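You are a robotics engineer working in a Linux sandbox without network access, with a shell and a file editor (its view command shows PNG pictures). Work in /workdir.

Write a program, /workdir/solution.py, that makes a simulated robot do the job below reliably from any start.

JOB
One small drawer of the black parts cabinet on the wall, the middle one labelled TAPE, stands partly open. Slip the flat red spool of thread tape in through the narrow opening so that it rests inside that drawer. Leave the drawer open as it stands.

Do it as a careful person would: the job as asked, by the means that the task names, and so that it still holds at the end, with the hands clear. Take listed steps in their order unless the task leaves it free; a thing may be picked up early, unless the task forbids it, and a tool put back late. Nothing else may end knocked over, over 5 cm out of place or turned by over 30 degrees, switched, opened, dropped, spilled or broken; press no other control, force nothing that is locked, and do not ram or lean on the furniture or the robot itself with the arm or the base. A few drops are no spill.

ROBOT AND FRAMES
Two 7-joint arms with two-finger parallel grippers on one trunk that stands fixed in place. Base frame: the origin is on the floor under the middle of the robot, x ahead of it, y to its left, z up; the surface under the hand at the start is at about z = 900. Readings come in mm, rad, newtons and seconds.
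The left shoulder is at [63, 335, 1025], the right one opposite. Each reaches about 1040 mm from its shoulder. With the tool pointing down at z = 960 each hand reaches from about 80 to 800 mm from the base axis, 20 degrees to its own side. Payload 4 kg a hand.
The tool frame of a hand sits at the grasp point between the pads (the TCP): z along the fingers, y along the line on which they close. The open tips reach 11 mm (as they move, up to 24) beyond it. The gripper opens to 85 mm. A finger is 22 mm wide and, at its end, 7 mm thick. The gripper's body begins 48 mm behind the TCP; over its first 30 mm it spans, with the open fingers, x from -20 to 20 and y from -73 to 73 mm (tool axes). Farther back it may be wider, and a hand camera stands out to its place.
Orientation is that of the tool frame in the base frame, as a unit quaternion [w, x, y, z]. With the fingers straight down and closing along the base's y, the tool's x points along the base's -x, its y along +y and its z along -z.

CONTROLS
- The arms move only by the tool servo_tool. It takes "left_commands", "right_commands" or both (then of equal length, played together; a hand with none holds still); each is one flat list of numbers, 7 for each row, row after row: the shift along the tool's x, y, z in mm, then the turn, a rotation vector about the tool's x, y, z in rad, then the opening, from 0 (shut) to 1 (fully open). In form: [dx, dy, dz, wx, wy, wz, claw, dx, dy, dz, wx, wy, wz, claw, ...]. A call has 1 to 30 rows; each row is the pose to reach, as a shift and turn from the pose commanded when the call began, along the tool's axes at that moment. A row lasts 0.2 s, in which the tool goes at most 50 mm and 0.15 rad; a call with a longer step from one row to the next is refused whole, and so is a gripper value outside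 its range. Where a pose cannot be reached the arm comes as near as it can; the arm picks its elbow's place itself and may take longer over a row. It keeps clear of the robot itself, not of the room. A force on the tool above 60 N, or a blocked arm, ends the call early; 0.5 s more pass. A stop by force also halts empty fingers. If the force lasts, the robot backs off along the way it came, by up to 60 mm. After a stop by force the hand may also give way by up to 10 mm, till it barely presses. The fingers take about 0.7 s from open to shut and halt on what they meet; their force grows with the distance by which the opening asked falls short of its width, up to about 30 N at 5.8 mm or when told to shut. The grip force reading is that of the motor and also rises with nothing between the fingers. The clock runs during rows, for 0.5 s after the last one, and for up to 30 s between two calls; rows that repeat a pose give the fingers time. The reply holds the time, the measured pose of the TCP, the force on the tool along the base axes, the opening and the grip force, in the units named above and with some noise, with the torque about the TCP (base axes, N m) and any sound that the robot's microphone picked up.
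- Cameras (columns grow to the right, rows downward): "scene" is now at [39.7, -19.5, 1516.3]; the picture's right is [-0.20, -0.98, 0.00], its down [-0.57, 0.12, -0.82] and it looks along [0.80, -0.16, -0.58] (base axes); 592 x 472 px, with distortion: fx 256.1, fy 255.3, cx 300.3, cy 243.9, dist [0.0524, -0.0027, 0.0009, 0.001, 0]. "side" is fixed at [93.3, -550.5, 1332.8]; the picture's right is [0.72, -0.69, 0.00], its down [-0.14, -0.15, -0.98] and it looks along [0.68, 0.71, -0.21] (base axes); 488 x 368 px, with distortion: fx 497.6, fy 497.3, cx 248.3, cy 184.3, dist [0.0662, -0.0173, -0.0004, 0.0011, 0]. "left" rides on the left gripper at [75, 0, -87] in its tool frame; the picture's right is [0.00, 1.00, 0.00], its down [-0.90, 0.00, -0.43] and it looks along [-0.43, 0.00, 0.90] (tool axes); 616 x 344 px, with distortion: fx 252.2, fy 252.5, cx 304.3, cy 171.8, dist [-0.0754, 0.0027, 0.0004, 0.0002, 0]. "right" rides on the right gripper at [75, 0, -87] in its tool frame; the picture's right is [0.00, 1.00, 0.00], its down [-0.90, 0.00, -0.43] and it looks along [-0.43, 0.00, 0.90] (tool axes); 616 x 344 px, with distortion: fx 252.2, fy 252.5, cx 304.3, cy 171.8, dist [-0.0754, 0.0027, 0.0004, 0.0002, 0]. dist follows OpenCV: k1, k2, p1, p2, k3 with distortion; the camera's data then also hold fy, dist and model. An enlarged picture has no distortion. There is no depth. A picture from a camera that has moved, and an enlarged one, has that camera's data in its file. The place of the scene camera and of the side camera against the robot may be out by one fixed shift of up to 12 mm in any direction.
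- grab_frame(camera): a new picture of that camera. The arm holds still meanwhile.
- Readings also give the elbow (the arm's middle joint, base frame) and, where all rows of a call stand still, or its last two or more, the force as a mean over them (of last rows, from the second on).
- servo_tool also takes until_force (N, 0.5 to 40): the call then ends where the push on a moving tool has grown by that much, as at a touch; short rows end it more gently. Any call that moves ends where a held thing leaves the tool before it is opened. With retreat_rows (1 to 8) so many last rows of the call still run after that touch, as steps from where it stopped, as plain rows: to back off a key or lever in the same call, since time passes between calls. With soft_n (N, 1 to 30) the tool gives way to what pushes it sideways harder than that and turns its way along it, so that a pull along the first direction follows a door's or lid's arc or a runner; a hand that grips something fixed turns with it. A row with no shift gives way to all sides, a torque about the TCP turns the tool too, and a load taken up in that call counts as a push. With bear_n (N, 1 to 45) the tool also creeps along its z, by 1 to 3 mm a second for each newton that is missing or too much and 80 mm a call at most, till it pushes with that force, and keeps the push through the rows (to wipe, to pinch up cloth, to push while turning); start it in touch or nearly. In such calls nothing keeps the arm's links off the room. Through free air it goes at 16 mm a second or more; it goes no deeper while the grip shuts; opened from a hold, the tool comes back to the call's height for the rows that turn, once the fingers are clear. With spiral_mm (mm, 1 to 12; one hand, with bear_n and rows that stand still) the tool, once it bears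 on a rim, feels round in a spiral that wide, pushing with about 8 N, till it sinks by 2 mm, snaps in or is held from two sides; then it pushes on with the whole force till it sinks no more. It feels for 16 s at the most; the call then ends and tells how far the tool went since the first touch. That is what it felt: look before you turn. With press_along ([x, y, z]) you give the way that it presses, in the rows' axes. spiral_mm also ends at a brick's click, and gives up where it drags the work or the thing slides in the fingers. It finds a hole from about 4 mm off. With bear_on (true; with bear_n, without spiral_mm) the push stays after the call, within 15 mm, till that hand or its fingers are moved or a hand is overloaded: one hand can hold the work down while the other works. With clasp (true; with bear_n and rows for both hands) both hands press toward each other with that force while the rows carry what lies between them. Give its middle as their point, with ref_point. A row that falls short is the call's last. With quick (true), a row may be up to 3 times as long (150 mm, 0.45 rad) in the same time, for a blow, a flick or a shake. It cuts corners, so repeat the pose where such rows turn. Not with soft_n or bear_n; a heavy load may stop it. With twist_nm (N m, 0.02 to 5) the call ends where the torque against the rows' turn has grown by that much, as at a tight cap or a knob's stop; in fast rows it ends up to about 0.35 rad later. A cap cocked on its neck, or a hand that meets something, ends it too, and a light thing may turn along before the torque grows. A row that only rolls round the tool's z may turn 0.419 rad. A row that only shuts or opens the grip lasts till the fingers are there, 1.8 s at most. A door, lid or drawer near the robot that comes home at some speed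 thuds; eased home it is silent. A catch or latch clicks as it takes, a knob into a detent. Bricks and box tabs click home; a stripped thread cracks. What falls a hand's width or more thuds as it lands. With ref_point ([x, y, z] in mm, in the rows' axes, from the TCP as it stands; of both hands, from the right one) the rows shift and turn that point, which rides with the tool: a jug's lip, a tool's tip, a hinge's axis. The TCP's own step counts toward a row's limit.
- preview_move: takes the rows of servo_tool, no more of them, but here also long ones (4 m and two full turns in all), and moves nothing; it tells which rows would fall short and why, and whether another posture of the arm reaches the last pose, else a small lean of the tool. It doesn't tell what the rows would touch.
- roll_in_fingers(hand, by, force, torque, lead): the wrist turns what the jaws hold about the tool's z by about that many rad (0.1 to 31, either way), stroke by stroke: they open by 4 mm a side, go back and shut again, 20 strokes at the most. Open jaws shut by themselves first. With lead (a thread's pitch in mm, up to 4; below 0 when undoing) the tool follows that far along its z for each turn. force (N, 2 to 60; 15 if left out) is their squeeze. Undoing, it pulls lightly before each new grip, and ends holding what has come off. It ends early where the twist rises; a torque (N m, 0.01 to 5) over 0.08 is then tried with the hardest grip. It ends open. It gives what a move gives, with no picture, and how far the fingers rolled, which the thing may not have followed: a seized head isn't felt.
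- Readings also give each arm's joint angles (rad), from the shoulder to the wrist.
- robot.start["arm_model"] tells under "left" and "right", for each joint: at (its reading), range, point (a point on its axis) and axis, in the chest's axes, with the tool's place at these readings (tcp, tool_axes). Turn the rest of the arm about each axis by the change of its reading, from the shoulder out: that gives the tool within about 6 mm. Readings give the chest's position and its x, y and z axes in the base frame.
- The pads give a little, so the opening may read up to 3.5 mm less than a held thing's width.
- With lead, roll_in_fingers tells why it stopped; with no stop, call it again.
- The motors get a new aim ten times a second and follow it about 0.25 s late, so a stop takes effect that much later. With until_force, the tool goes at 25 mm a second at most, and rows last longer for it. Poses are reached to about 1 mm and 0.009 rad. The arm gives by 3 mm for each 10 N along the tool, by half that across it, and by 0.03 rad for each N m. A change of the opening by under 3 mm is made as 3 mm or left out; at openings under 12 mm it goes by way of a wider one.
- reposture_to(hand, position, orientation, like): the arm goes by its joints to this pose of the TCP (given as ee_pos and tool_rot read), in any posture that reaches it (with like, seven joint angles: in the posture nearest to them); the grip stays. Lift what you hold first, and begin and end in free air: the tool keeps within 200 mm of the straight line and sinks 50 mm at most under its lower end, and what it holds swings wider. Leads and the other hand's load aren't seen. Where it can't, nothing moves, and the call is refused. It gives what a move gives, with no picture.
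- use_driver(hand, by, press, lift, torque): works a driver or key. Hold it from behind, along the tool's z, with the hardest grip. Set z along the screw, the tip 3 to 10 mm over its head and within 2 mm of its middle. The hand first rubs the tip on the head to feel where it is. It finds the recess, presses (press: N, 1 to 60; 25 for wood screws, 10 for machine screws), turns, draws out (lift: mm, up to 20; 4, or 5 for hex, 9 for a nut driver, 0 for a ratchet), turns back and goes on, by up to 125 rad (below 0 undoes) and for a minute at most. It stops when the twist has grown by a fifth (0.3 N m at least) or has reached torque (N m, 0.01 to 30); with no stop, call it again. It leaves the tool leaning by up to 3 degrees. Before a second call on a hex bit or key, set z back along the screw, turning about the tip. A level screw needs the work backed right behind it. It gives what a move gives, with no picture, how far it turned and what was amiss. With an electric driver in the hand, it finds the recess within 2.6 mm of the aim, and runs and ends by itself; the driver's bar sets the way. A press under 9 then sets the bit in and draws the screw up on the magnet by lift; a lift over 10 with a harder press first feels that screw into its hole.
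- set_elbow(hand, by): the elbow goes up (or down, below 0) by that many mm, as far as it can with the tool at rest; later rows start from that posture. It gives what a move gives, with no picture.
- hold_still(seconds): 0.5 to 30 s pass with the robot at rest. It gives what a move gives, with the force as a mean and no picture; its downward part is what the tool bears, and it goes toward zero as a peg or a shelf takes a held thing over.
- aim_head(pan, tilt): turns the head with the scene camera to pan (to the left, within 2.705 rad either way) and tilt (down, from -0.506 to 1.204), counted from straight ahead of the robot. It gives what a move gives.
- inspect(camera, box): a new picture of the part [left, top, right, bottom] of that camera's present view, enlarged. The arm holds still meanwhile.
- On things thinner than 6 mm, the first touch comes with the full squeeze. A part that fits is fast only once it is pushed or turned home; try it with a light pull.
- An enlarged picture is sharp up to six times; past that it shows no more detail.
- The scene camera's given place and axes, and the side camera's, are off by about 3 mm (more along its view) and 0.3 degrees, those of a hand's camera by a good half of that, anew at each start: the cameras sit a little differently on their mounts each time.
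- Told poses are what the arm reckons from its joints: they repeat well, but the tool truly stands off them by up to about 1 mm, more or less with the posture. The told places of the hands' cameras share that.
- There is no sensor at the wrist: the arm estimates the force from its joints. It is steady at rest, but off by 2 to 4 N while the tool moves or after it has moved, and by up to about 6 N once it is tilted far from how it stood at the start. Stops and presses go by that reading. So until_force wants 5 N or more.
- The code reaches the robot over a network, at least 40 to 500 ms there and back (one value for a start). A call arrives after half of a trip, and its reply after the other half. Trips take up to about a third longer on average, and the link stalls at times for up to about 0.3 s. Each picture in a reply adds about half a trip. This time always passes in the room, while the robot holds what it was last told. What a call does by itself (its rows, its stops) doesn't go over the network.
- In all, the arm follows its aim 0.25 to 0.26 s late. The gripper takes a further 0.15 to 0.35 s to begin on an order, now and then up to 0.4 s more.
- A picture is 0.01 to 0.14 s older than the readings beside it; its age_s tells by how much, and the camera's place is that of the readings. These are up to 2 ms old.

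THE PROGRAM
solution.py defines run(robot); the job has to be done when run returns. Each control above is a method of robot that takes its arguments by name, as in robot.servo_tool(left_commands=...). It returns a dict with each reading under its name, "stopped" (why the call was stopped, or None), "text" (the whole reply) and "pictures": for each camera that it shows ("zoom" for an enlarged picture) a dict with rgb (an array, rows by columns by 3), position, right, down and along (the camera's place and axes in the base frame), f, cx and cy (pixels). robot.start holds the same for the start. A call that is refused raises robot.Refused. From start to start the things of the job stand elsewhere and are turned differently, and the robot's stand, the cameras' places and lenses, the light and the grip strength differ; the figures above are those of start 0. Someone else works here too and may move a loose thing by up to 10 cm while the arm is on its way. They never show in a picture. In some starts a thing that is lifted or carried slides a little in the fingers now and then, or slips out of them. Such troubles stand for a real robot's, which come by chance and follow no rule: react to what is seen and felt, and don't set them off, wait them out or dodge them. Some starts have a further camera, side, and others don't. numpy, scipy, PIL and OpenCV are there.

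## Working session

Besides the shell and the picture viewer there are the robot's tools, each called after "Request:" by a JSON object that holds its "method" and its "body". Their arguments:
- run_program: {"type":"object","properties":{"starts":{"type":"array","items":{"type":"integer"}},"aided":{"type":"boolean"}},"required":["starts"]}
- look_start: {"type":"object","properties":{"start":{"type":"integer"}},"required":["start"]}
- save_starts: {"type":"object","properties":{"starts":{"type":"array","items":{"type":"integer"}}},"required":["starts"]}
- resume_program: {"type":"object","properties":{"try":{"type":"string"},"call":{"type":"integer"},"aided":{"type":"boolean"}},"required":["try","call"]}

Start 0 reads:
clock: 0.0
left_ee_pos: [327.3, 185.6, 1278.3]
left_tool_rot: [0.0, 0.0, 1.0, 0.0]
left_contact_force: [0.0, 0.0, 0.0]
left_wrist_torque: [0.0, 0.0, 0.0]
left_opening: 85.3
left_grasp_force: 0.2
left_joint angles: [0.49, 0.056, 0.0, 1.042, 0.0, 2.042, 2.651]
left_elbow: [84.0, 324.2, 1445.0]
right_ee_pos: [349.4, -140.0, 1276.5]
right_tool_rot: [0.001, 0.002, 1.0, 0.002]
right_contact_force: [0.0, 0.0, 0.0]
right_wrist_torque: [0.0, 0.0, 0.0]
right_opening: 85.3
right_grasp_force: 0.0
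right_joint angles: [0.398, 0.169, -0.248, 0.923, 0.045, 2.051, 2.517]
right_elbow: [126.1, -308.0, 1440.2]
chest position: [0.2, 0.2, 1024.9]
chest axes: [[1.0, -0.0002, 0.0], [0.0002, 1.0, 0.0], [0.0, 0.0, 1.0]]
head pan, tilt: [-0.202, 0.616]
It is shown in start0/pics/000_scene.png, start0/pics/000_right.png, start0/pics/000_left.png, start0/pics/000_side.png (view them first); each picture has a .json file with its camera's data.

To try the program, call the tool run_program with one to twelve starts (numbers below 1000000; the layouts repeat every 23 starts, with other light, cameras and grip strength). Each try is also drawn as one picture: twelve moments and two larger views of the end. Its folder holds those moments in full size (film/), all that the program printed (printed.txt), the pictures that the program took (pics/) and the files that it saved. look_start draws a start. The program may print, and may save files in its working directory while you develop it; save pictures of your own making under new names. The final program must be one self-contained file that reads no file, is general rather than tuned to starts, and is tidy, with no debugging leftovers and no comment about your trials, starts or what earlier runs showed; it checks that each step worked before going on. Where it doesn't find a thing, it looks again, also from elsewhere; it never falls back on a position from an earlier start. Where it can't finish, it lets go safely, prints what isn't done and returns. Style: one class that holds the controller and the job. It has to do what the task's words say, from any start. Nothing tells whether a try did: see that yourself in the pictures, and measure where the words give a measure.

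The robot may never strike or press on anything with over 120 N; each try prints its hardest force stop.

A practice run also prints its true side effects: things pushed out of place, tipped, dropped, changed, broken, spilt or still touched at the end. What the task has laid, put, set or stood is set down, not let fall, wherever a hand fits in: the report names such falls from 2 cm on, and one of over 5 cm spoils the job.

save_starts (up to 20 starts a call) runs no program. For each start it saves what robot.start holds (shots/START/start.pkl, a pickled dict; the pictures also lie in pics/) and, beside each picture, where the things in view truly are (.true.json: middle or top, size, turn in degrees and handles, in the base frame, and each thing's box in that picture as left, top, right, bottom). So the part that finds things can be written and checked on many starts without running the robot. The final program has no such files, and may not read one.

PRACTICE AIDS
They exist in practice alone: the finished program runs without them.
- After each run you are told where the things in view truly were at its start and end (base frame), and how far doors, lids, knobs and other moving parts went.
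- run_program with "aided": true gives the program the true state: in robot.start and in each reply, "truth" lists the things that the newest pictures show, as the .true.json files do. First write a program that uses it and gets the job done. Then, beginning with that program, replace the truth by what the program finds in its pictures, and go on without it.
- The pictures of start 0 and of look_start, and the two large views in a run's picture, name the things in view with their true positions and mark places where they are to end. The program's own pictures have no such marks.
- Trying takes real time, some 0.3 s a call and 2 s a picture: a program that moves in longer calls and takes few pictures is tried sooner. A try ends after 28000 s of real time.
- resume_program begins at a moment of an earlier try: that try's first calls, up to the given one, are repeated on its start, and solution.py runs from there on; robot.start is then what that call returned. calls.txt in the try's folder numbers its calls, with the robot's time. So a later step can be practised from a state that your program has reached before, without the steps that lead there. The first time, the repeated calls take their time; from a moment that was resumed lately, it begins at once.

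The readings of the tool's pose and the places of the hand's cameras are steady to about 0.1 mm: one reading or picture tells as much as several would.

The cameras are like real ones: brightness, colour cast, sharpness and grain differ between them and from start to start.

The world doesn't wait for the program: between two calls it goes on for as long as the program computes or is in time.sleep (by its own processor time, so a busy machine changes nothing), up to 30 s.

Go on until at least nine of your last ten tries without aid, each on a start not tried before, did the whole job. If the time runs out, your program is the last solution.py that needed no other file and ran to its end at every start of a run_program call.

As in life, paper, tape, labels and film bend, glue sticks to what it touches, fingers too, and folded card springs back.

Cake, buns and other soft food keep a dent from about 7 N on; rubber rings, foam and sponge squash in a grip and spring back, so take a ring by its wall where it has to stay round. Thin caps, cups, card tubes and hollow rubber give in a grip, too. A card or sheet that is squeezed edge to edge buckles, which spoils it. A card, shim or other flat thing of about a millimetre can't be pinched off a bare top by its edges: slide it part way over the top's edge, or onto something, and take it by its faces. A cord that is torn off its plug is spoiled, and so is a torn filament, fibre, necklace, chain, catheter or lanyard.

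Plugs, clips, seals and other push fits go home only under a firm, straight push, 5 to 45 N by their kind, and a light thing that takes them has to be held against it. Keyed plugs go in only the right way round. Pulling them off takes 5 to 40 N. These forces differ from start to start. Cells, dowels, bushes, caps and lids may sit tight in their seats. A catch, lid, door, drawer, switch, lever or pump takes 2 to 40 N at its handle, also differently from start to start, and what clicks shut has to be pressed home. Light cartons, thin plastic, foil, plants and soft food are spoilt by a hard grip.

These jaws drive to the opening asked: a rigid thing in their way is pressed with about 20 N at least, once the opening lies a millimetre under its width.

```bash
cd /workdir; ls -laR . | head -50; cat start0/pics/*.json; nproc; python3 -c "import cv2,scipy,numpy;print(cv2.__version__,scipy.__version__,numpy.__version__)"
```

```text
.:
total 16
drwxr-xr-x  4 agent agent 4096 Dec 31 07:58 .
drwxr-xr-x 22 root  root  4096 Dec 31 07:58 ..
drwxr-xr-x  2 agent agent 4096 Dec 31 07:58 pics
drwxr-xr-x  3 agent agent 4096 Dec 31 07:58 start0

./pics:
total 8
drwxr-xr-x 2 agent agent 4096 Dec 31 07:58 .
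drwxr-xr-x 4 agent agent 4096 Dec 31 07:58 ..

./start0:
total 12
drwxr-xr-x 3 agent agent 4096 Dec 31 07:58 .
drwxr-xr-x 4 agent agent 4096 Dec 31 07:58 ..
drwxr-xr-x 2 agent agent 4096 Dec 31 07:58 pics

./start0/pics:
total 1092
drwxr-xr-x 2 agent agent   4096 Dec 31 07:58 .
drwxr-xr-x 3 agent agent   4096 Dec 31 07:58 ..
-rw-r--r-- 1 agent agent    273 Jan  1  1970 000_left.json
-rw-r--r-- 1 agent agent 241180 Jan  1  1970 000_left.png
-rw-r--r-- 1 agent agent    270 Jan  1  1970 000_right.json
-rw-r--r-- 1 agent agent 242212 Jan  1  1970 000_right.png
-rw-r--r-- 1 agent agent    273 Jan  1  1970 000_scene.json
-rw-r--r-- 1 agent agent 386884 Jan  1  1970 000_scene.png
-rw-r--r-- 1 agent agent    275 Jan  1  1970 000_side.json
-rw-r--r-- 1 agent agent 215688 Jan  1  1970 000_side.png
{"position": [252.3, 186.1, 1365.3], "right": [-0.0001, 1.0, -0.0013], "down": [0.9027, 0.0006, 0.4302], "along": [0.4302, -0.0011, -0.9027], "f": 252.2, "cx": 304.3, "cy": 171.8, "fy": 252.5, "dist": [-0.0754, 0.0027, 0.0004, 0.0002, 0], "model": "radial", "age_s": 0.048}{"position": [274.1, -139.3, 1363.2], "right": [0.0034, 1.0, 0.0021], "down": [0.9016, -0.004, 0.4326], "along": [0.4326, 0.0004, -0.9016], "f": 252.2, "cx": 304.3, "cy": 171.8, "fy": 252.5, "dist": [-0.0754, 0.0027, 0.0004, 0.0002, 0], "model": "radial", "age_s": 0.02}{"position": [39.7, -19.5, 1516.3], "right": [-0.2005, -0.9797, 0.0], "down": [-0.5665, 0.1159, -0.8159], "along": [0.7993, -0.1635, -0.5782], "f": 256.1, "cx": 300.3, "cy": 243.9, "fy": 255.3, "dist": [0.0524, -0.0027, 0.0009, 0.001, 0], "model": "radial", "age_s": 0.031}{"position": [93.3, -550.5, 1332.8], "right": [0.7216, -0.6923, 0.0], "down": [-0.1446, -0.1507, -0.9779], "along": [0.6771, 0.7056, -0.2089], "f": 497.6, "cx": 248.3, "cy": 184.3, "fy":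 497.3, "dist": [0.0662, -0.0173, -0.0004, 0.0011, 0], "model": "radial", "age_s": 0.092}2
4.12.0 1.16.1 2.3.5
```

View /workdir/start0/pics/000_scene.png

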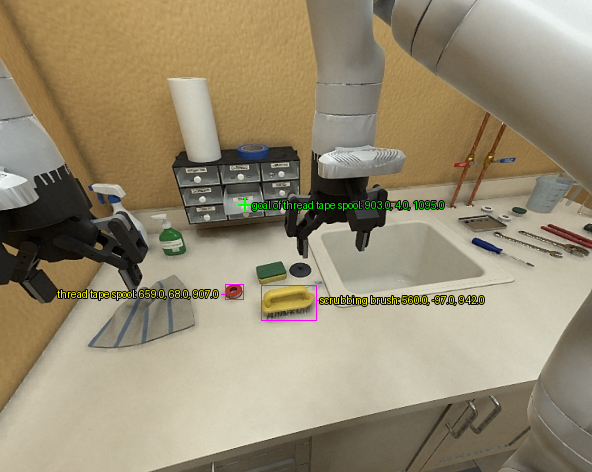

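View /workdir/start0/pics/000_right.png

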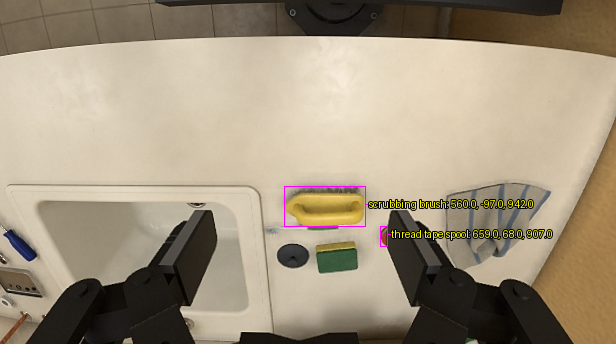

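View /workdir/start0/pics/000_left.png

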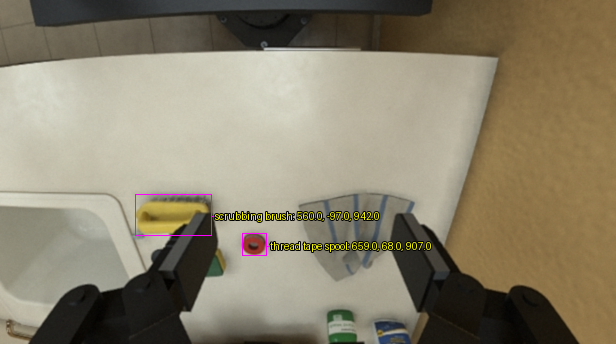

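View /workdir/start0/pics/000_side.png

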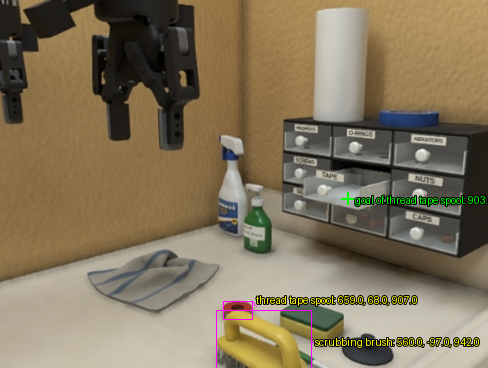

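Request:
{"method": "save_starts", "body": {"starts": [0,1,2,3,4,5,6,7,8,9,10,11]}}

```text
shots/0: start.pkl, pics/000_scene.true.json, pics/000_right.true.json, pics/000_left.true.json, pics/000_side.true.json
shots/1: start.pkl, pics/000_scene.true.json, pics/000_right.true.json, pics/000_left.true.json, pics/000_side.true.json
shots/2: start.pkl, pics/000_scene.true.json, pics/000_right.true.json, pics/000_left.true.json, pics/000_side.true.json
shots/3: start.pkl, pics/000_scene.true.json, pics/000_right.true.json, pics/000_left.true.json, pics/000_side.true.json
shots/4: start.pkl, pics/000_scene.true.json, pics/000_right.true.json, pics/000_left.true.json, pics/000_side.true.json
shots/5: start.pkl, pics/000_scene.true.json, pics/000_right.true.json, pics/000_left.true.json, pics/000_side.true.json
shots/6: start.pkl, pics/000_scene.true.json, pics/000_right.true.json, pics/000_left.true.json, pics/000_side.true.json
shots/7: start.pkl, pics/000_scene.true.json, pics/000_right.true.json, pics/000_left.true.json, pics/000_side.true.json
shots/8: start.pkl, pics/000_scene.true.json, pics/000_right.true.json, pics/000_left.true.json, pics/000_side.true.json
shots/9: start.pkl, pics/000_scene.true.json, pics/000_right.true.json, pics/000_left.true.json, pics/000_side.true.json
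shots/10: start.pkl, pics/000_scene.true.json, pics/000_right.true.json, pics/000_left.true.json, pics/000_side.true.json
shots/11: start.pkl, pics/000_scene.true.json, pics/000_right.true.json, pics/000_left.true.json, pics/000_side.true.json
```

```bash
cd /workdir; ls shots/0 shots/0/pics; cat shots/0/pics/000_scene.true.json; echo; cat shots/0/pics/000_side.true.json; echo; python3 -c "
import pickle
s=pickle.load(open('shots/0/start.pkl','rb'))
for k,v in s.items():
    if k=='pictures':
        for c,p in v.items(): print(c,{a:(b.shape if hasattr(b,'shape') else b) for a,b in p.items()})
    else: print(k,repr(v))
"
for i in $(seq 1 11); do cat shots/$i/pics/000_scene.true.json; echo; done
```

```text
shots/0:
pics
start.pkl

shots/0/pics:
000_left.json
000_left.png
000_left.true.json
000_right.json
000_right.png
000_right.true.json
000_scene.json
000_scene.png
000_scene.true.json
000_side.json
000_side.png
000_side.true.json
{"time_s": 0.0, "things": [{"name": "thread tape spool", "centre": [659.0, 68.0, 907.0], "size": [54.0, 54.0, 15.0], "yaw": -64.0, "tilt": 0, "foot_top_z": [900.0, 915.0], "box": [225, 284, 243, 299]}, {"name": "tape drawer tray", "top": [903.0, 4.0, 1095.0], "size": [116.0, 100.0], "yaw": -90.0}, {"name": "scrubbing brush", "centre": [560.0, -97.0, 942.0], "size": [163.0, 63.0, 84.0], "yaw": -87.0, "tilt": 0, "foot_top_z": [900.0, 984.0], "handles": [[559.0, -87.0, 975.0]], "box": [261, 285, 316, 320]}]}
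{"time_s": 0.0, "things": [{"name": "thread tape spool", "centre": [659.0, 68.0, 907.0], "size": [54.0, 54.0, 15.0], "yaw": -64.0, "tilt": 0, "foot_top_z": [900.0, 915.0], "box": [223, 301, 252, 319]}, {"name": "tape drawer tray", "top": [903.0, 4.0, 1095.0], "size": [116.0, 100.0], "yaw": -90.0}, {"name": "scrubbing brush", "centre": [560.0, -97.0, 942.0], "size": [163.0, 63.0, 84.0], "yaw": -87.0, "tilt": 0, "foot_top_z": [900.0, 984.0], "handles": [[559.0, -87.0, 975.0]], "box": [216, 310, 311, 374]}]}
stopped None
text 'clock: 0.0\nleft_ee_pos: [327.3, 185.6, 1278.3]\nleft_tool_rot: [0.0, 0.0, 1.0, 0.0]\nleft_contact_force: [0.0, 0.0, 0.0]\nleft_wrist_torque: [0.0, 0.0, 0.0]\nleft_opening: 85.3\nleft_grasp_force: 0.2\nleft_joint angles: [0.49, 0.056, 0.0, 1.042, 0.0, 2.042, 2.651]\nleft_elbow: [84.0, 324.2, 1445.0]\nright_ee_pos: [349.4, -140.0, 1276.5]\nright_tool_rot: [0.001, 0.002, 1.0, 0.002]\nright_contact_force: [0.0, 0.0, 0.0]\nright_wrist_torque: [0.0, 0.0, 0.0]\nright_opening: 85.3\nright_grasp_force: 0.0\nright_joint angles: [0.398, 0.169, -0.248, 0.923, 0.045, 2.051, 2.517]\nright_elbow: [126.1, -308.0, 1440.2]\nchest position: [0.2, 0.2, 1024.9]\nchest axes: [[1.0, -0.0002, 0.0], [0.0002, 1.0, 0.0], [0.0, 0.0, 1.0]]\nhead pan, tilt: [-0.202, 0.616]'
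clock 0.0
left_ee_pos [327.3, 185.6, 1278.3]
left_tool_rot [0.0, 0.0, 1.0, 0.0]
left_contact_force [0.0, 0.0, 0.0]
left_wrist_torque [0.0, 0.0, 0.0]
left_opening 85.3
left_grasp_force 0.2
left_joint angles [0.49, 0.056, 0.0, 1.042, 0.0, 2.042, 2.651]
left_elbow [84.0, 324.2, 1445.0]
right_ee_pos [349.4, -140.0, 1276.5]
right_tool_rot [0.001, 0.002, 1.0, 0.002]
right_contact_force [0.0, 0.0, 0.0]
right_wrist_torque [0.0, 0.0, 0.0]
right_opening 85.3
right_grasp_force 0.0
right_joint angles [0.398, 0.169, -0.248, 0.923, 0.045, 2.051, 2.517]
right_elbow [126.1, -308.0, 1440.2]
chest position [0.2, 0.2, 1024.9]
chest axes [[1.0, -0.0002, 0.0], [0.0002, 1.0, 0.0], [0.0, 0.0, 1.0]]
head pan, tilt [-0.202, 0.616]
scene {'position': (3,), 'right': (3,), 'down': (3,), 'along': (3,), 'f': 256.1, 'cx': 300.3, 'cy': 243.9, 'fy': 255.3, 'dist': (5,), 'model': 'radial', 'age_s': 0.031, 'rgb': (472, 592, 3)}
right {'position': (3,), 'right': (3,), 'down': (3,), 'along': (3,), 'f': 252.2, 'cx': 304.3, 'cy': 171.8, 'fy': 252.5, 'dist': (5,), 'model': 'radial', 'age_s': 0.02, 'rgb': (344, 616, 3)}
left {'position': (3,), 'right': (3,), 'down': (3,), 'along': (3,), 'f': 252.2, 'cx': 304.3, 'cy': 171.8, 'fy': 252.5, 'dist': (5,), 'model': 'radial', 'age_s': 0.048, 'rgb': (344, 616, 3)}
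side {'position': (3,), 'right': (3,), 'down': (3,), 'along': (3,), 'f': 497.6, 'cx': 248.3, 'cy': 184.3, 'fy': 497.3, 'dist': (5,), 'model': 'radial', 'age_s': 0.092, 'rgb': (368, 488, 3)}
arm_model {'left': {'at': [0.49114, 0.05655, 0.0, 1.04283, 0.00017, 2.04273, 2.65046], 'range': [[-3.05433, 3.05433], [-2.19911, 2.19911], [-3.05433, 3.05433], [0.03491, 2.53073], [-3.05433, 3.05433], [-2.04204, 2.04204], [-3.05433, 3.05433]], 'point': [[60.0, 330.0, -128.4], [62.5, 334.7, 0.0], [76.0, 334.8, 210.0], [83.5, 323.5, 420.1], [244.2, 230.3, 514.8], [327.4, 185.7, 562.9], [327.2, 185.6, 395.4]], 'axis': [[0.0, 0.0, -1.0], [0.4717, 0.8818, 0.0], [0.0498, -0.0266, 0.9984], [0.4717, 0.8818, 0.0], [0.7856, -0.4202, 0.4542], [0.4716, 0.8818, 0.0001], [-0.0004, 0.0003, -1.0]], 'slides': [False, False, False, False, False, False, False], 'tcp': [327.2, 185.6, 253.4], 'tool_axes': [[-1.0, 0.0, 0.0004], [0.0, 1.0, 0.0003], [-0.0004, 0.0003, -1.0]]}, 'right': {'at': [0.39863, 0.16982, -0.24784, 0.92241, 0.04503, 2.05041, 2.51607], 'range': [[-3.05433, 3.05433], [-2.19911, 2.19911], [-3.05433, 3.05433], [0.03491, 2.53073], [-3.05433, 3.05433], [-2.04204, 2.04204], [-3.05433, 3.05433]], 'point': [[60.0, -330.0, -128.4], [62.1, -335.0, 0.0], [97.3, -327.0, 207.4], [126.3, -308.1, 415.0], [272.5, -195.6, 512.1], [348.7, -140.9, 561.3], [348.9, -140.2, 393.9]], 'axis': [[0.0, 0.0, 1.0], [-0.3882, 0.9216, 0.0], [-0.1557, -0.0656, -0.9856], [-0.5991, 0.7996, 0.0414], [-0.7201, -0.5154, -0.4647], [-0.5827, 0.8127, 0.0015], [-0.002, -0.0033, 1.0]], 'slides': [False, False, False, False, False, False, False], 'tcp': [349.2, -139.7, 251.8], 'tool_axes': [[-1.0, 0.0035, -0.002], [0.0035, 1.0, 0.0033], [0.002, 0.0033, -1.0]]}}
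{"time_s": 0.0, "things": [{"name": "thread tape spool", "centre": [601.0, 100.0, 907.0], "size": [54.0, 54.0, 15.0], "yaw": -39.0, "tilt": 0, "foot_top_z": [900.0, 915.0], "box": [210, 326, 233, 348]}, {"name": "tape drawer tray", "top": [853.0, 4.0, 1095.0], "size": [116.0, 100.0], "yaw": -90.0}, {"name": "scrubbing brush", "centre": [510.0, -97.0, 942.0], "size": [163.0, 63.0, 84.0], "yaw": -87.0, "tilt": 0, "foot_top_z": [900.0, 984.0], "handles": [[509.0, -87.0, 975.0]], "box": [268, 329, 336, 372]}, {"name": "toothbrush", "centre": [585.0, -130.0, 908.0], "size": [190.0, 15.0, 17.0], "yaw": -86.0, "tilt": 0, "foot_top_z": [900.0, 917.0], "handles": [[582.0, -92.0, 904.0]], "box": [275, 321, 344, 337]}]}
{"time_s": 0.0, "things": [{"name": "thread tape spool", "centre": [786.0, -3.0, 907.0], "size": [54.0, 54.0, 15.0], "yaw": 175.0, "tilt": 0, "foot_top_z": [900.0, 915.0], "box": [261, 295, 277, 309]}, {"name": "scrubbing brush", "centre": [560.0, -147.0, 942.0], "size": [163.0, 63.0, 84.0], "yaw": -87.0, "tilt": 0, "foot_top_z": [900.0, 984.0], "handles": [[559.0, -137.0, 975.0]], "box": [292, 327, 350, 364]}]}
{"time_s": 0.0, "things": [{"name": "thread tape spool", "centre": [498.0, 27.0, 907.0], "size": [54.0, 54.0, 15.0], "yaw": -102.0, "tilt": 0, "foot_top_z": [900.0, 915.0], "box": [320, 299, 339, 317]}, {"name": "tape drawer tray", "top": [853.0, -46.0, 1095.0], "size": [116.0, 100.0], "yaw": -90.0}, {"name": "scrubbing brush", "centre": [510.0, -147.0, 942.0], "size": [163.0, 63.0, 84.0], "yaw": -87.0, "tilt": 0, "foot_top_z": [900.0, 984.0], "handles": [[509.0, -137.0, 975.0]], "box": [361, 294, 420, 326]}, {"name": "toothbrush", "centre": [585.0, -180.0, 908.0], "size": [190.0, 15.0, 17.0], "yaw": -86.0, "tilt": 0, "foot_top_z": [900.0, 917.0], "handles":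 [[582.0, -142.0, 904.0]], "box": [366, 293, 429, 304]}, {"name": "rag", "centre": [592.0, 254.0, 912.0], "corners": [[738.0, 221.0, 903.0], [591.0, 351.0, 905.0], [493.0, 377.0, 908.0], [503.0, 124.0, 907.0]], "top_z": 955.0, "own_corners": [[609.0, 289.0, 903.0], [738.0, 221.0, 903.0], [503.0, 124.0, 907.0], [493.0, 377.0, 908.0]], "lies_open": 0.63, "box": [224, 252, 299, 303]}]}
{"time_s": 0.0, "things": [{"name": "thread tape spool", "centre": [543.0, 94.0, 907.0], "size": [54.0, 54.0, 15.0], "yaw": 157.0, "tilt": 0, "foot_top_z": [900.0, 915.0], "box": [239, 333, 262, 355]}, {"name": "tape drawer tray", "top": [903.0, 4.0, 1095.0], "size": [116.0, 100.0], "yaw": -90.0}, {"name": "scrubbing brush", "centre": [560.0, -97.0, 942.0], "size": [163.0, 63.0, 84.0], "yaw": -87.0, "tilt": 0, "foot_top_z": [900.0, 984.0], "handles": [[559.0, -87.0, 975.0]], "box": [295, 310, 360, 348]}, {"name": "toothbrush", "centre": [635.0, -130.0, 908.0], "size": [190.0, 15.0, 17.0], "yaw": -86.0, "tilt": 0, "foot_top_z": [900.0, 917.0], "handles": [[632.0, -92.0, 904.0]], "box": [348, 307, 370, 314]}]}
{"time_s": 0.0, "things": [{"name": "thread tape spool", "centre": [774.0, 1.0, 907.0], "size": [54.0, 54.0, 15.0], "yaw": 103.0, "tilt": 0, "foot_top_z": [900.0, 915.0], "box": [322, 313, 340, 329]}, {"name": "tape drawer tray", "top": [903.0, -46.0, 1095.0], "size": [116.0, 100.0], "yaw": -90.0}, {"name": "scrubbing brush", "centre": [560.0, -147.0, 942.0], "size": [163.0, 63.0, 84.0], "yaw": -87.0, "tilt": 0, "foot_top_z": [900.0, 984.0], "handles": [[559.0, -137.0, 975.0]], "box": [357, 359, 432, 402]}]}
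{"time_s": 0.0, "things": [{"name": "thread tape spool", "centre": [653.0, -2.0, 907.0], "size": [54.0, 54.0, 15.0], "yaw": -137.0, "tilt": 0, "foot_top_z": [900.0, 915.0], "box": [266, 315, 281, 331]}, {"name": "tape drawer tray", "top": [953.0, -46.0, 1095.0], "size": [116.0, 100.0], "yaw": -90.0}, {"name": "scrubbing brush", "centre": [610.0, -147.0, 942.0], "size": [163.0, 63.0, 84.0], "yaw": -87.0, "tilt": 0, "foot_top_z": [900.0, 984.0], "handles": [[609.0, -137.0, 975.0]], "box": [292, 308, 339, 339]}]}
{"time_s": 0.0, "things": [{"name": "thread tape spool", "centre": [680.0, 0.0, 907.0], "size": [54.0, 54.0, 15.0], "yaw": -23.0, "tilt": 0, "foot_top_z": [900.0, 915.0], "box": [251, 265, 268, 280]}, {"name": "scrubbing brush", "centre": [560.0, -147.0, 942.0], "size": [163.0, 63.0, 84.0], "yaw": -87.0, "tilt": 0, "foot_top_z": [900.0, 984.0], "handles": [[559.0, -137.0, 975.0]], "box": [283, 271, 336, 305]}]}
{"time_s": 0.0, "things": [{"name": "thread tape spool", "centre": [730.0, -6.0, 907.0], "size": [54.0, 54.0, 15.0], "yaw": -64.0, "tilt": 0, "foot_top_z": [900.0, 915.0], "box": [223, 280, 239, 293]}, {"name": "tape drawer tray", "top": [903.0, -46.0, 1095.0], "size": [116.0, 100.0], "yaw": -90.0}, {"name": "scrubbing brush", "centre": [560.0, -147.0, 942.0], "size": [163.0, 63.0, 84.0], "yaw": -87.0, "tilt": 0, "foot_top_z": [900.0, 984.0], "handles": [[559.0, -137.0, 975.0]], "box": [254, 290, 305, 326]}]}
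{"time_s": 0.0, "things": [{"name": "thread tape spool", "centre": [548.0, 1.0, 907.0], "size": [54.0, 54.0, 15.0], "yaw": 9.0, "tilt": 0, "foot_top_z": [900.0, 915.0], "box": [327, 322, 348, 343]}, {"name": "tape drawer tray", "top": [853.0, -46.0, 1095.0], "size": [116.0, 100.0], "yaw": -90.0}, {"name": "scrubbing brush", "centre": [510.0, -147.0, 942.0], "size": [163.0, 63.0, 84.0], "yaw": -87.0, "tilt": 0, "foot_top_z": [900.0, 984.0], "handles": [[509.0, -137.0, 975.0]], "box": [363, 327, 435, 368]}, {"name": "toothbrush", "centre": [585.0, -180.0, 908.0], "size": [190.0, 15.0, 17.0], "yaw": -86.0, "tilt": 0, "foot_top_z": [900.0, 917.0], "handles": [[582.0, -142.0, 904.0]], "box": [370, 326, 445, 337]}, {"name": "rag", "centre": [592.0, 254.0, 912.0], "corners": [[738.0, 221.0, 903.0], [591.0, 351.0, 905.0], [493.0, 377.0, 908.0], [503.0, 124.0, 907.0]], "top_z": 955.0, "own_corners": [[609.0, 289.0, 903.0], [738.0, 221.0, 903.0], [503.0, 124.0, 907.0], [493.0, 377.0, 908.0]], "lies_open": 0.63, "box": [196, 278, 289, 345]}]}
{"time_s": 0.0, "things": [{"name": "thread tape spool", "centre": [840.0, 72.0, 907.0], "size": [54.0, 54.0, 15.0], "yaw": -144.0, "tilt": 0, "foot_top_z": [900.0, 915.0], "box": [335, 241, 349, 251]}, {"name": "tape drawer tray", "top": [953.0, -46.0, 1095.0], "size": [116.0, 100.0], "yaw": -90.0}, {"name": "scrubbing brush", "centre": [610.0, -147.0, 942.0], "size": [163.0, 63.0, 84.0], "yaw": -87.0, "tilt": 0, "foot_top_z": [900.0, 984.0], "handles": [[609.0, -137.0, 975.0]], "box": [374, 276, 428, 307]}]}
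{"time_s": 0.0, "things": [{"name": "thread tape spool", "centre": [535.0, 54.0, 907.0], "size": [54.0, 54.0, 15.0], "yaw": -153.0, "tilt": 0, "foot_top_z": [900.0, 915.0], "box": [245, 318, 264, 337]}, {"name": "tape drawer tray", "top": [903.0, -46.0, 1095.0], "size": [116.0, 100.0], "yaw": -90.0}, {"name": "scrubbing brush", "centre": [560.0, -147.0, 942.0], "size": [163.0, 63.0, 84.0], "yaw": -87.0, "tilt": 0, "foot_top_z": [900.0, 984.0], "handles": [[559.0, -137.0, 975.0]], "box": [292, 294, 342, 326]}]}
```

```bash
cd /workdir; mkdir -p dev; cat > dev/mont.py <<'E'
import pickle,cv2,numpy as np,sys
def mont(ims,cols,out,w=None):
    H=max(i.shape[0] for i in ims);W=max(i.shape[1] for i in ims)
    rows=(len(ims)+cols-1)//cols
    M=np.zeros((H*rows,W*cols,3),np.uint8)
    for k,i in enumerate(ims):
        r,c=divmod(k,cols);M[r*H:r*H+i.shape[0],c*W:c*W+i.shape[1]]=i
    if w: M=cv2.resize(M,(w,int(M.shape[0]*w/M.shape[1])),interpolation=cv2.INTER_AREA)
    cv2.imwrite(out,M[:,:,::-1])
if __name__=='__main__':
    for cam in['scene','side']:
        ims=[]
        for i in range(12):
            s=pickle.load(open(f'shots/{i}/start.pkl','rb'))
            if cam in s['pictures']:
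                p=s['pictures'][cam];im=p['rgb'].copy();cv2.putText(im,str(i),(5,25),0,1,(255,0,0),2);ims.append(im)
                print(i,cam,im.shape,p['position'],p['f'],p['dist'],s['left_ee_pos'],s['right_ee_pos'],s['head pan, tilt'],s['chest position'],s['pictures']['left']['f'],s['pictures']['left']['rgb'].shape)
        mont(ims,4,f'dev/m_{cam}.png',2000)
E
python3 dev/mont.py
```

```text
0 scene (472, 592, 3) [  39.7  -19.5 1516.3] 256.1 [ 0.0524 -0.0027  0.0009  0.001   0.    ] [327.3, 185.6, 1278.3] [349.4, -140.0, 1276.5] [-0.202, 0.616] [0.2, 0.2, 1024.9] 252.2 (344, 616, 3)
1 scene (472, 592, 3) [  42.4  -17.1 1522.4] 298.5 [ 0.0524 -0.0027  0.0009  0.001   0.    ] [318.0, 201.2, 1281.5] [354.6, -126.1, 1254.2] [-0.173, 0.553] [-0.0, -0.1, 1024.8] 252.2 (344, 616, 3)
2 scene (472, 592, 3) [  45.1  -12.7 1529.5] 263.5 [ 0.0524 -0.0027  0.0009  0.001   0.    ] [354.8, 125.5, 1254.0] [340.7, -159.4, 1278.9] [-0.126, 0.483] [-0.2, -0.0, 1024.9] 252.2 (344, 616, 3)
3 scene (472, 592, 3) [  37.8   20.6 1512.1] 234.9 [ 0.0524 -0.0027  0.0009  0.001   0.    ] [338.7, 163.8, 1254.3] [357.0, -119.4, 1254.2] [0.215, 0.658] [0.0, 0.1, 1024.8] 252.2 (344, 616, 3)
4 scene (472, 592, 3) [  43.    -4.9 1520.3] 303.9 [ 0.0524 -0.0027  0.0009  0.001   0.    ] [336.7, 167.5, 1254.4] [365.5, -91.6, 1254.4] [-0.049, 0.576] [0.1, -0.2, 1024.9] 252.2 (344, 616, 3)
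5 scene (472, 592, 3) [  45.8   10.9 1531.1] 307.5 [ 0.0524 -0.0027  0.0009  0.001   0.    ] [350.3, 137.1, 1254.3] [345.9, -147.0, 1254.3] [0.106, 0.468] [0.0, 0.1, 1024.8] 252.2 (344, 616, 3)
6 scene (472, 592, 3) [  45.2  -14.1 1530.4] 227.8 [ 0.0524 -0.0027  0.0009  0.001   0.    ] [343.9, 152.7, 1254.3] [332.6, -175.2, 1254.2] [-0.138, 0.475] [0.1, 0.0, 1024.8] 252.2 (344, 616, 3)
7 scene (472, 592, 3) [  38.6  -17.8 1512.9] 263.3 [ 0.0524 -0.0027  0.0009  0.001   0.    ] [348.2, 142.4, 1254.2] [346.2, -147.5, 1254.2] [-0.185, 0.651] [0.0, -0.0, 1024.8] 252.2 (344, 616, 3)
8 scene (472, 592, 3) [  38.   -31.3 1519.9] 241.7 [ 0.0524 -0.0027  0.0009  0.001   0.    ] [337.7, 165.2, 1254.4] [348.2, -141.8, 1254.2] [-0.321, 0.579] [0.0, -0.1, 1024.8] 252.2 (344, 616, 3)
9 scene (472, 592, 3) [  41.6   16.4 1519.7] 274.8 [ 0.0524 -0.0027  0.0009  0.001   0.    ] [340.2, 160.4, 1254.1] [341.0, -156.5, 1254.1] [0.166, 0.581] [0.1, -0.0, 1024.9] 252.2 (344, 616, 3)
10 scene (472, 592, 3) [  36.7   26.4 1513.2] 224.8 [ 0.0524 -0.0027  0.0009  0.001   0.    ] [355.0, 125.4, 1254.0] [356.1, -121.5, 1254.3] [0.278, 0.648] [0.0, 0.1, 1024.6] 252.2 (344, 616, 3)
11 scene (472, 592, 3) [  42.4  -13.4 1520.5] 234.0 [ 0.0524 -0.0027  0.0009  0.001   0.    ] [341.5, 157.4, 1254.2] [342.0, -156.3, 1254.3] [-0.136, 0.574] [-0.0, -0.0, 1024.7] 252.2 (344, 616, 3)
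0 side (368, 488, 3) [  93.3 -550.5 1332.8] 497.6 [ 0.0662 -0.0173 -0.0004  0.0011  0.    ] [327.3, 185.6, 1278.3] [349.4, -140.0, 1276.5] [-0.202, 0.616] [0.2, 0.2, 1024.9] 252.2 (344, 616, 3)
1 side (368, 488, 3) [ 179.4 -599.1 1365.3] 497.6 [ 0.0662 -0.0173 -0.0004  0.0011  0.    ] [318.0, 201.2, 1281.5] [354.6, -126.1, 1254.2] [-0.173, 0.553] [-0.0, -0.1, 1024.8] 252.2 (344, 616, 3)
2 side (368, 488, 3) [ 103.1 -543.9 1406. ] 497.6 [ 0.0662 -0.0173 -0.0004  0.0011  0.    ] [354.8, 125.5, 1254.0] [340.7, -159.4, 1278.9] [-0.126, 0.483] [-0.2, -0.0, 1024.9] 252.2 (344, 616, 3)
3 side (368, 488, 3) [  50.3 -988.1 1388.2] 497.6 [ 0.0662 -0.0173 -0.0004  0.0011  0.    ] [338.7, 163.8, 1254.3] [357.0, -119.4, 1254.2] [0.215, 0.658] [0.0, 0.1, 1024.8] 252.2 (344, 616, 3)
4 side (368, 488, 3) [ 188.2 -627.2 1309.4] 476.9 [ 0.0662 -0.0173 -0.0004  0.0011  0.    ] [336.7, 167.5, 1254.4] [365.5, -91.6, 1254.4] [-0.049, 0.576] [0.1, -0.2, 1024.9] 252.2 (344, 616, 3)
5 side (368, 488, 3) [  834.4 -1069.6  1519.5] 497.6 [ 0.0662 -0.0173 -0.0004  0.0011  0.    ] [350.3, 137.1, 1254.3] [345.9, -147.0, 1254.3] [0.106, 0.468] [0.0, 0.1, 1024.8] 252.2 (344, 616, 3)
6 side (368, 488, 3) [ 113.7 -589.6 1349.7] 478.8 [ 0.0662 -0.0173 -0.0004  0.0011  0.    ] [343.9, 152.7, 1254.3] [332.6, -175.2, 1254.2] [-0.138, 0.475] [0.1, 0.0, 1024.8] 252.2 (344, 616, 3)
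7 side (368, 488, 3) [ 842.  -714.6 1440. ] 444.1 [ 0.0662 -0.0173 -0.0004  0.0011  0.    ] [348.2, 142.4, 1254.2] [346.2, -147.5, 1254.2] [-0.185, 0.651] [0.0, -0.0, 1024.8] 252.2 (344, 616, 3)
8 side (368, 488, 3) [ 109.1 -948.7 1476.4] 497.6 [ 0.0662 -0.0173 -0.0004  0.0011  0.    ] [337.7, 165.2, 1254.4] [348.2, -141.8, 1254.2] [-0.321, 0.579] [0.0, -0.1, 1024.8] 252.2 (344, 616, 3)
9 side (368, 488, 3) [ 262.8 -653.3 1440.7] 474.8 [ 0.0662 -0.0173 -0.0004  0.0011  0.    ] [340.2, 160.4, 1254.1] [341.0, -156.5, 1254.1] [0.166, 0.581] [0.1, -0.0, 1024.9] 252.2 (344, 616, 3)
10 side (368, 488, 3) [ 209.7 -643.9 1275.4] 497.6 [ 0.0662 -0.0173 -0.0004  0.0011  0.    ] [355.0, 125.4, 1254.0] [356.1, -121.5, 1254.3] [0.278, 0.648] [0.0, 0.1, 1024.6] 252.2 (344, 616, 3)
11 side (368, 488, 3) [ 138.8 -624.4 1357.6] 477.8 [ 0.0662 -0.0173 -0.0004  0.0011  0.    ] [341.5, 157.4, 1254.2] [342.0, -156.3, 1254.3] [-0.136, 0.574] [-0.0, -0.0, 1024.7] 252.2 (344, 616, 3)
```

View /workdir/dev/m_scene.png

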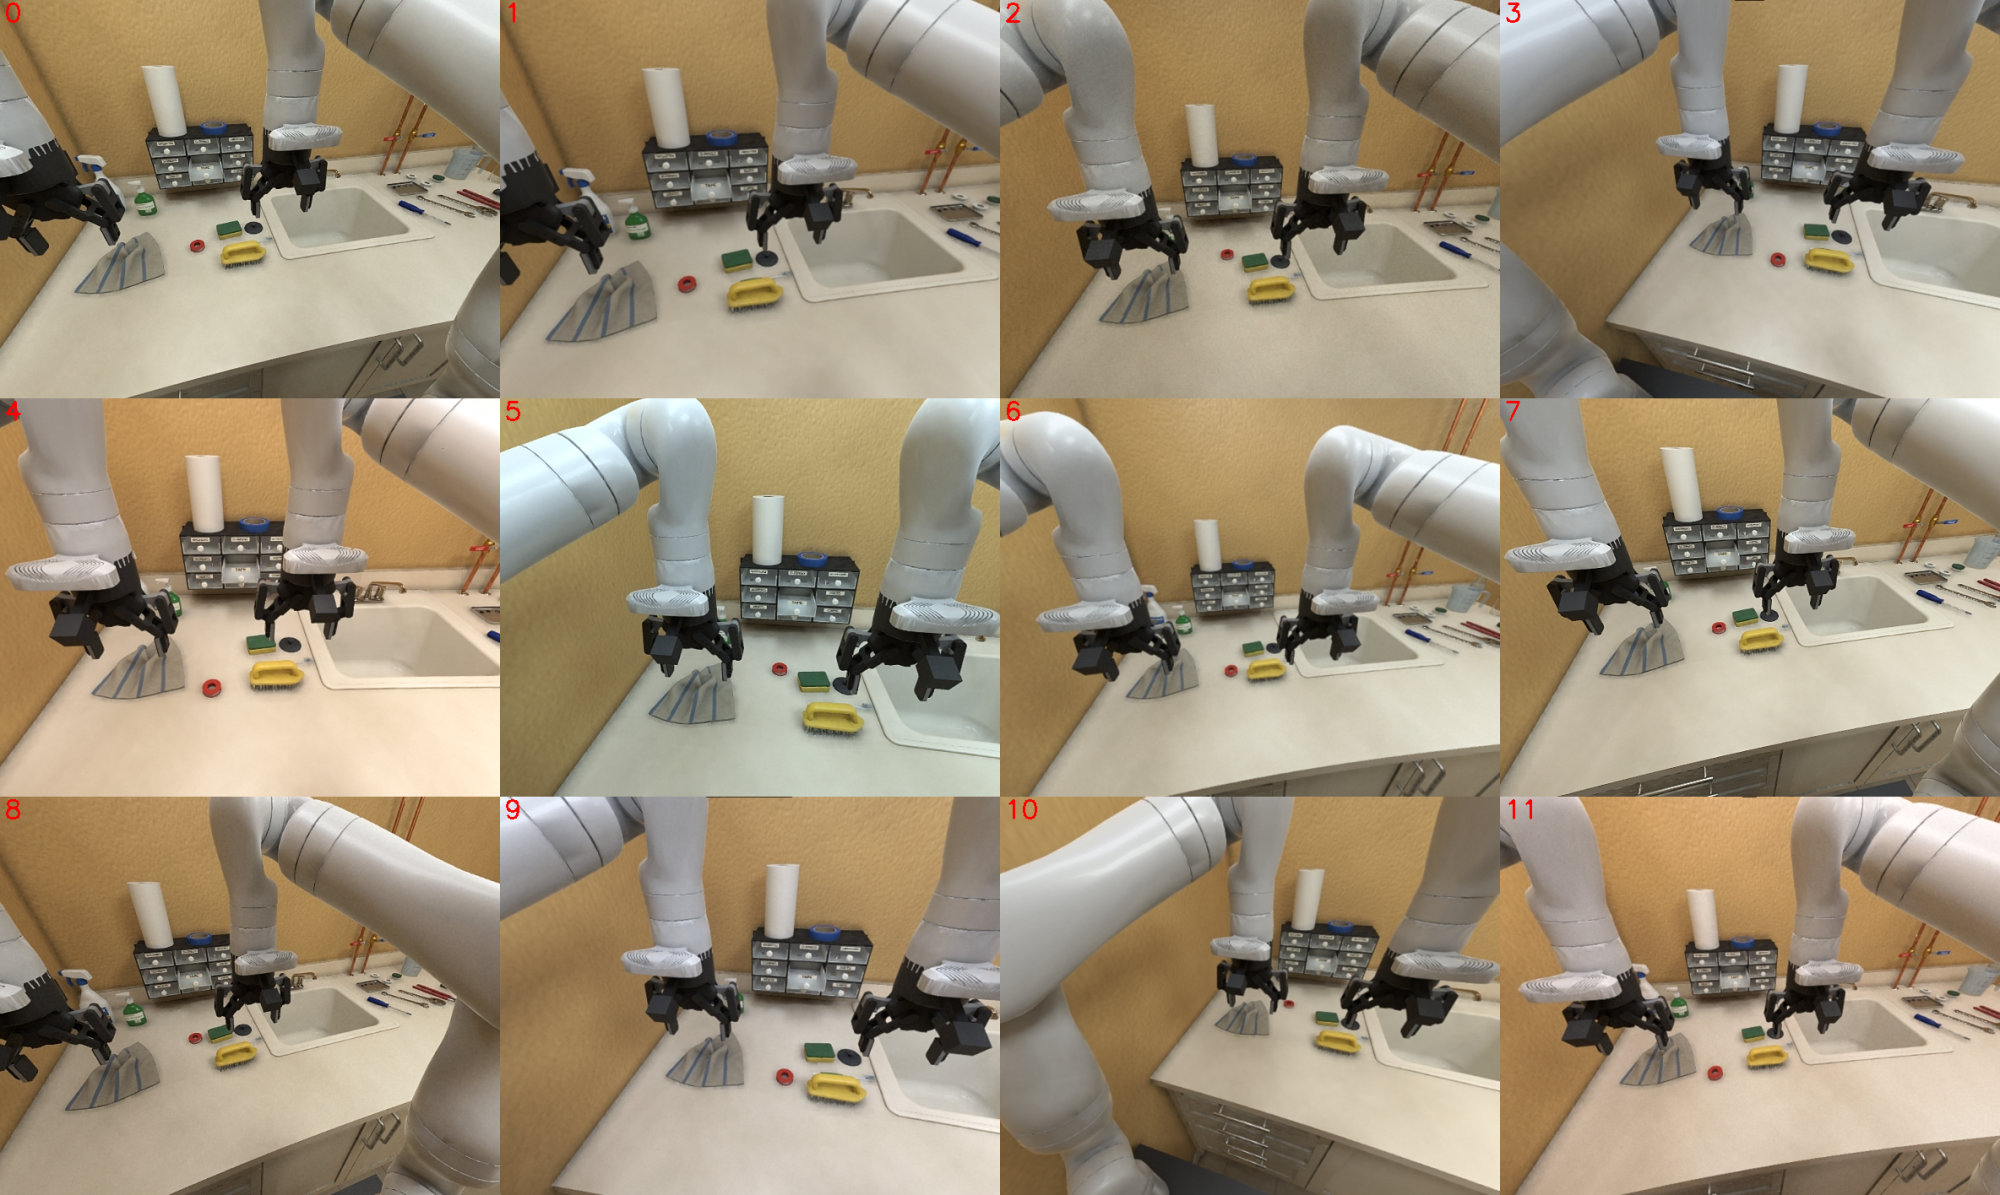

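View /workdir/dev/m_side.png

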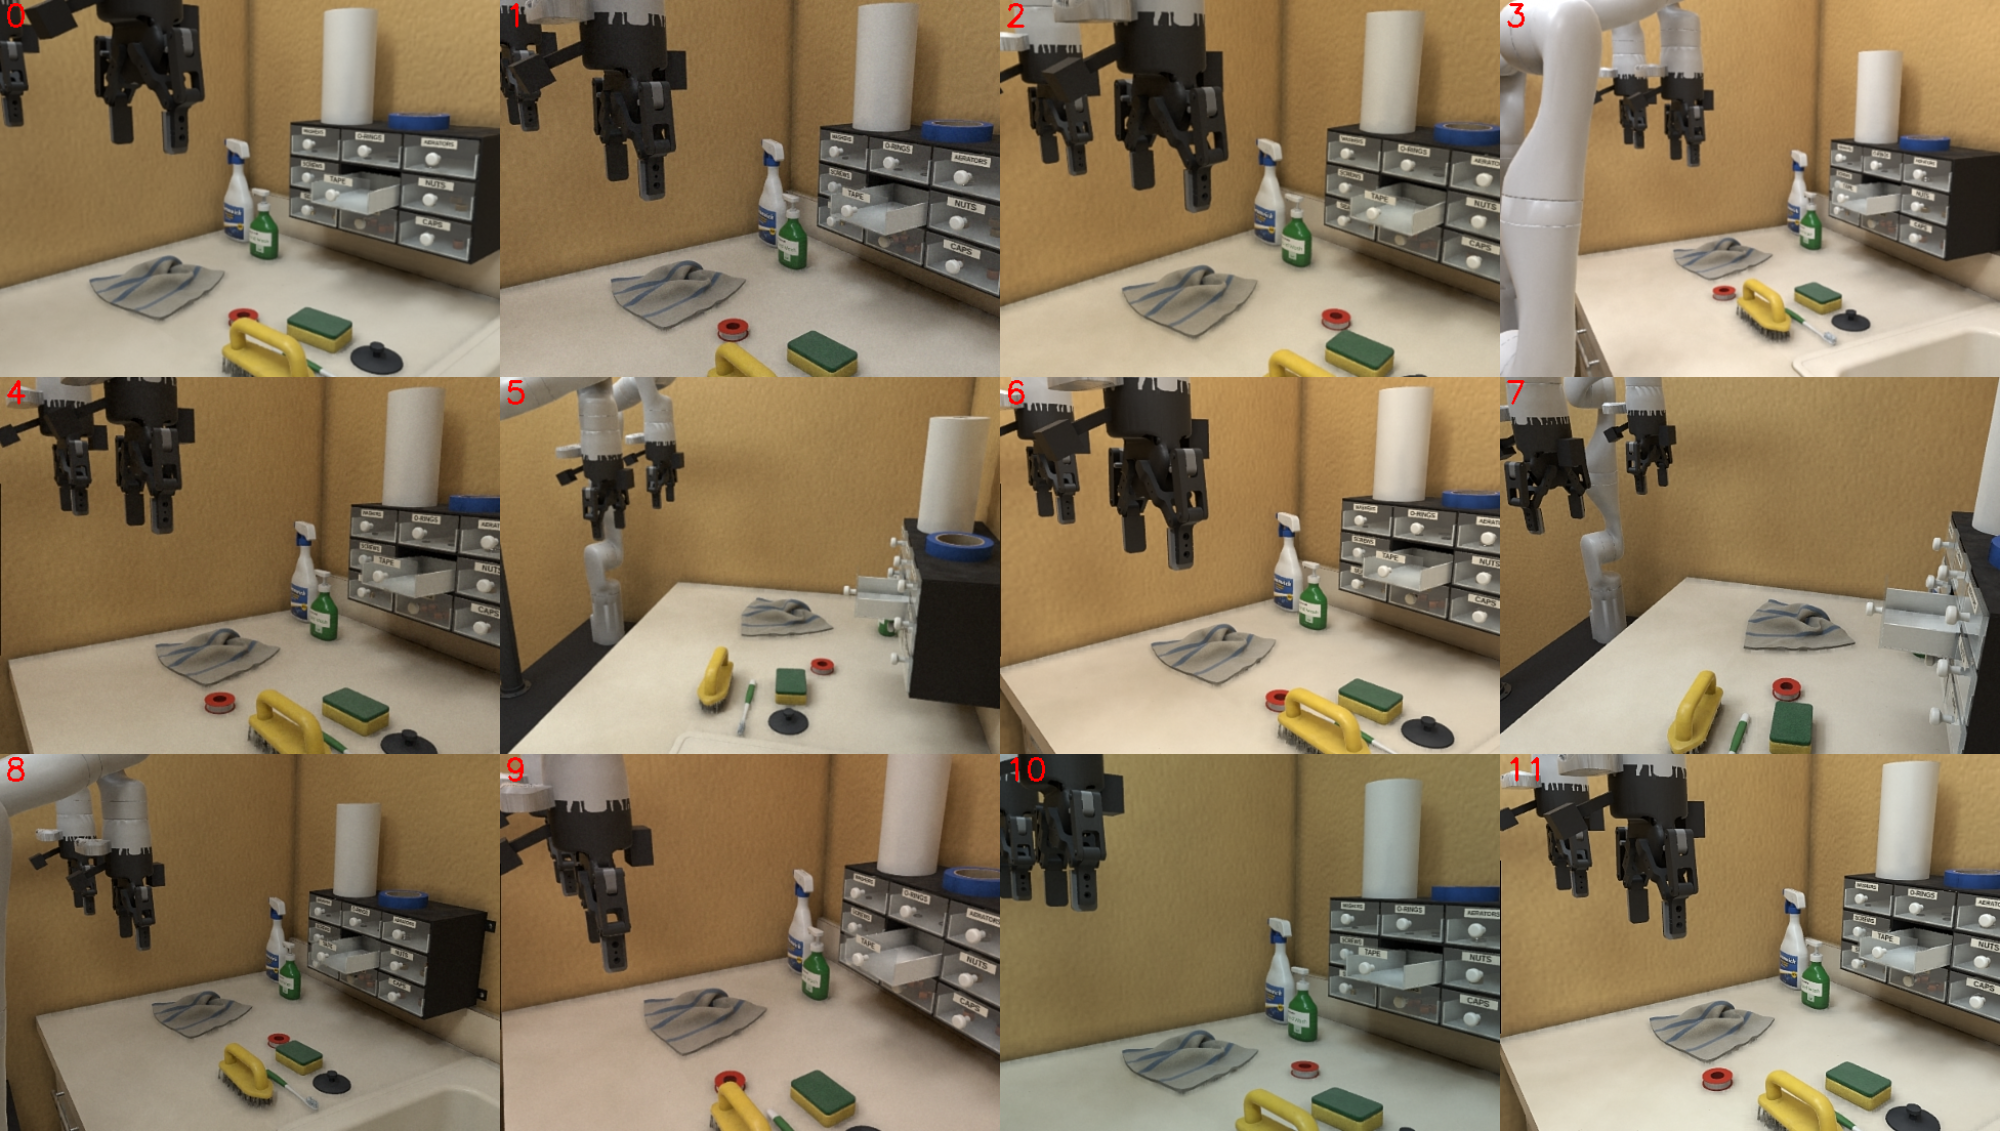

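```bash
cd /workdir; cat > solution.py <<'E'
import numpy as np, pickle
from scipy.spatial.transform import Rotation as Rot
def proj(p,X):
    d=np.asarray(X,float)-p['position'];x=d@p['right']/(d@p['along']);y=d@p['down']/(d@p['along'])
    r2=x*x+y*y;k=p.get('dist',np.zeros(5));s=1+k[0]*r2+k[1]*r2*r2
    return p['f']*x*s+p['cx'],p.get('fy',p['f'])*y*s+p['cy']
def run(robot):
    s=robot.start;out={}
    print(s.get('truth'))
    T=[t for t in s['truth'] if t['name']=='tape drawer tray'][0]['top']
    S=[t for t in s['truth'] if t['name']=='thread tape spool'][0]['centre']
    for cam,w in(('side',70),('scene',75)):
        u,v=proj(s['pictures'][cam],np.array(T)+[0,0,20])
        r=robot.inspect(camera=cam,box=[u-w,v-w*.75,u+w,v+w*.75]);out[cam]=r
        print(r['text'],{k:(v.shape if hasattr(v,'shape') else v) for k,v in r['pictures']['zoom'].items()})
    u,v=proj(s['pictures']['side'],S);w=40
    out['sp']=robot.inspect(camera='side',box=[u-w,v-w*.75,u+w,v+w*.75])
    pickle.dump(out,open('out.pkl','wb'))
E
```

```text
(no output)
```

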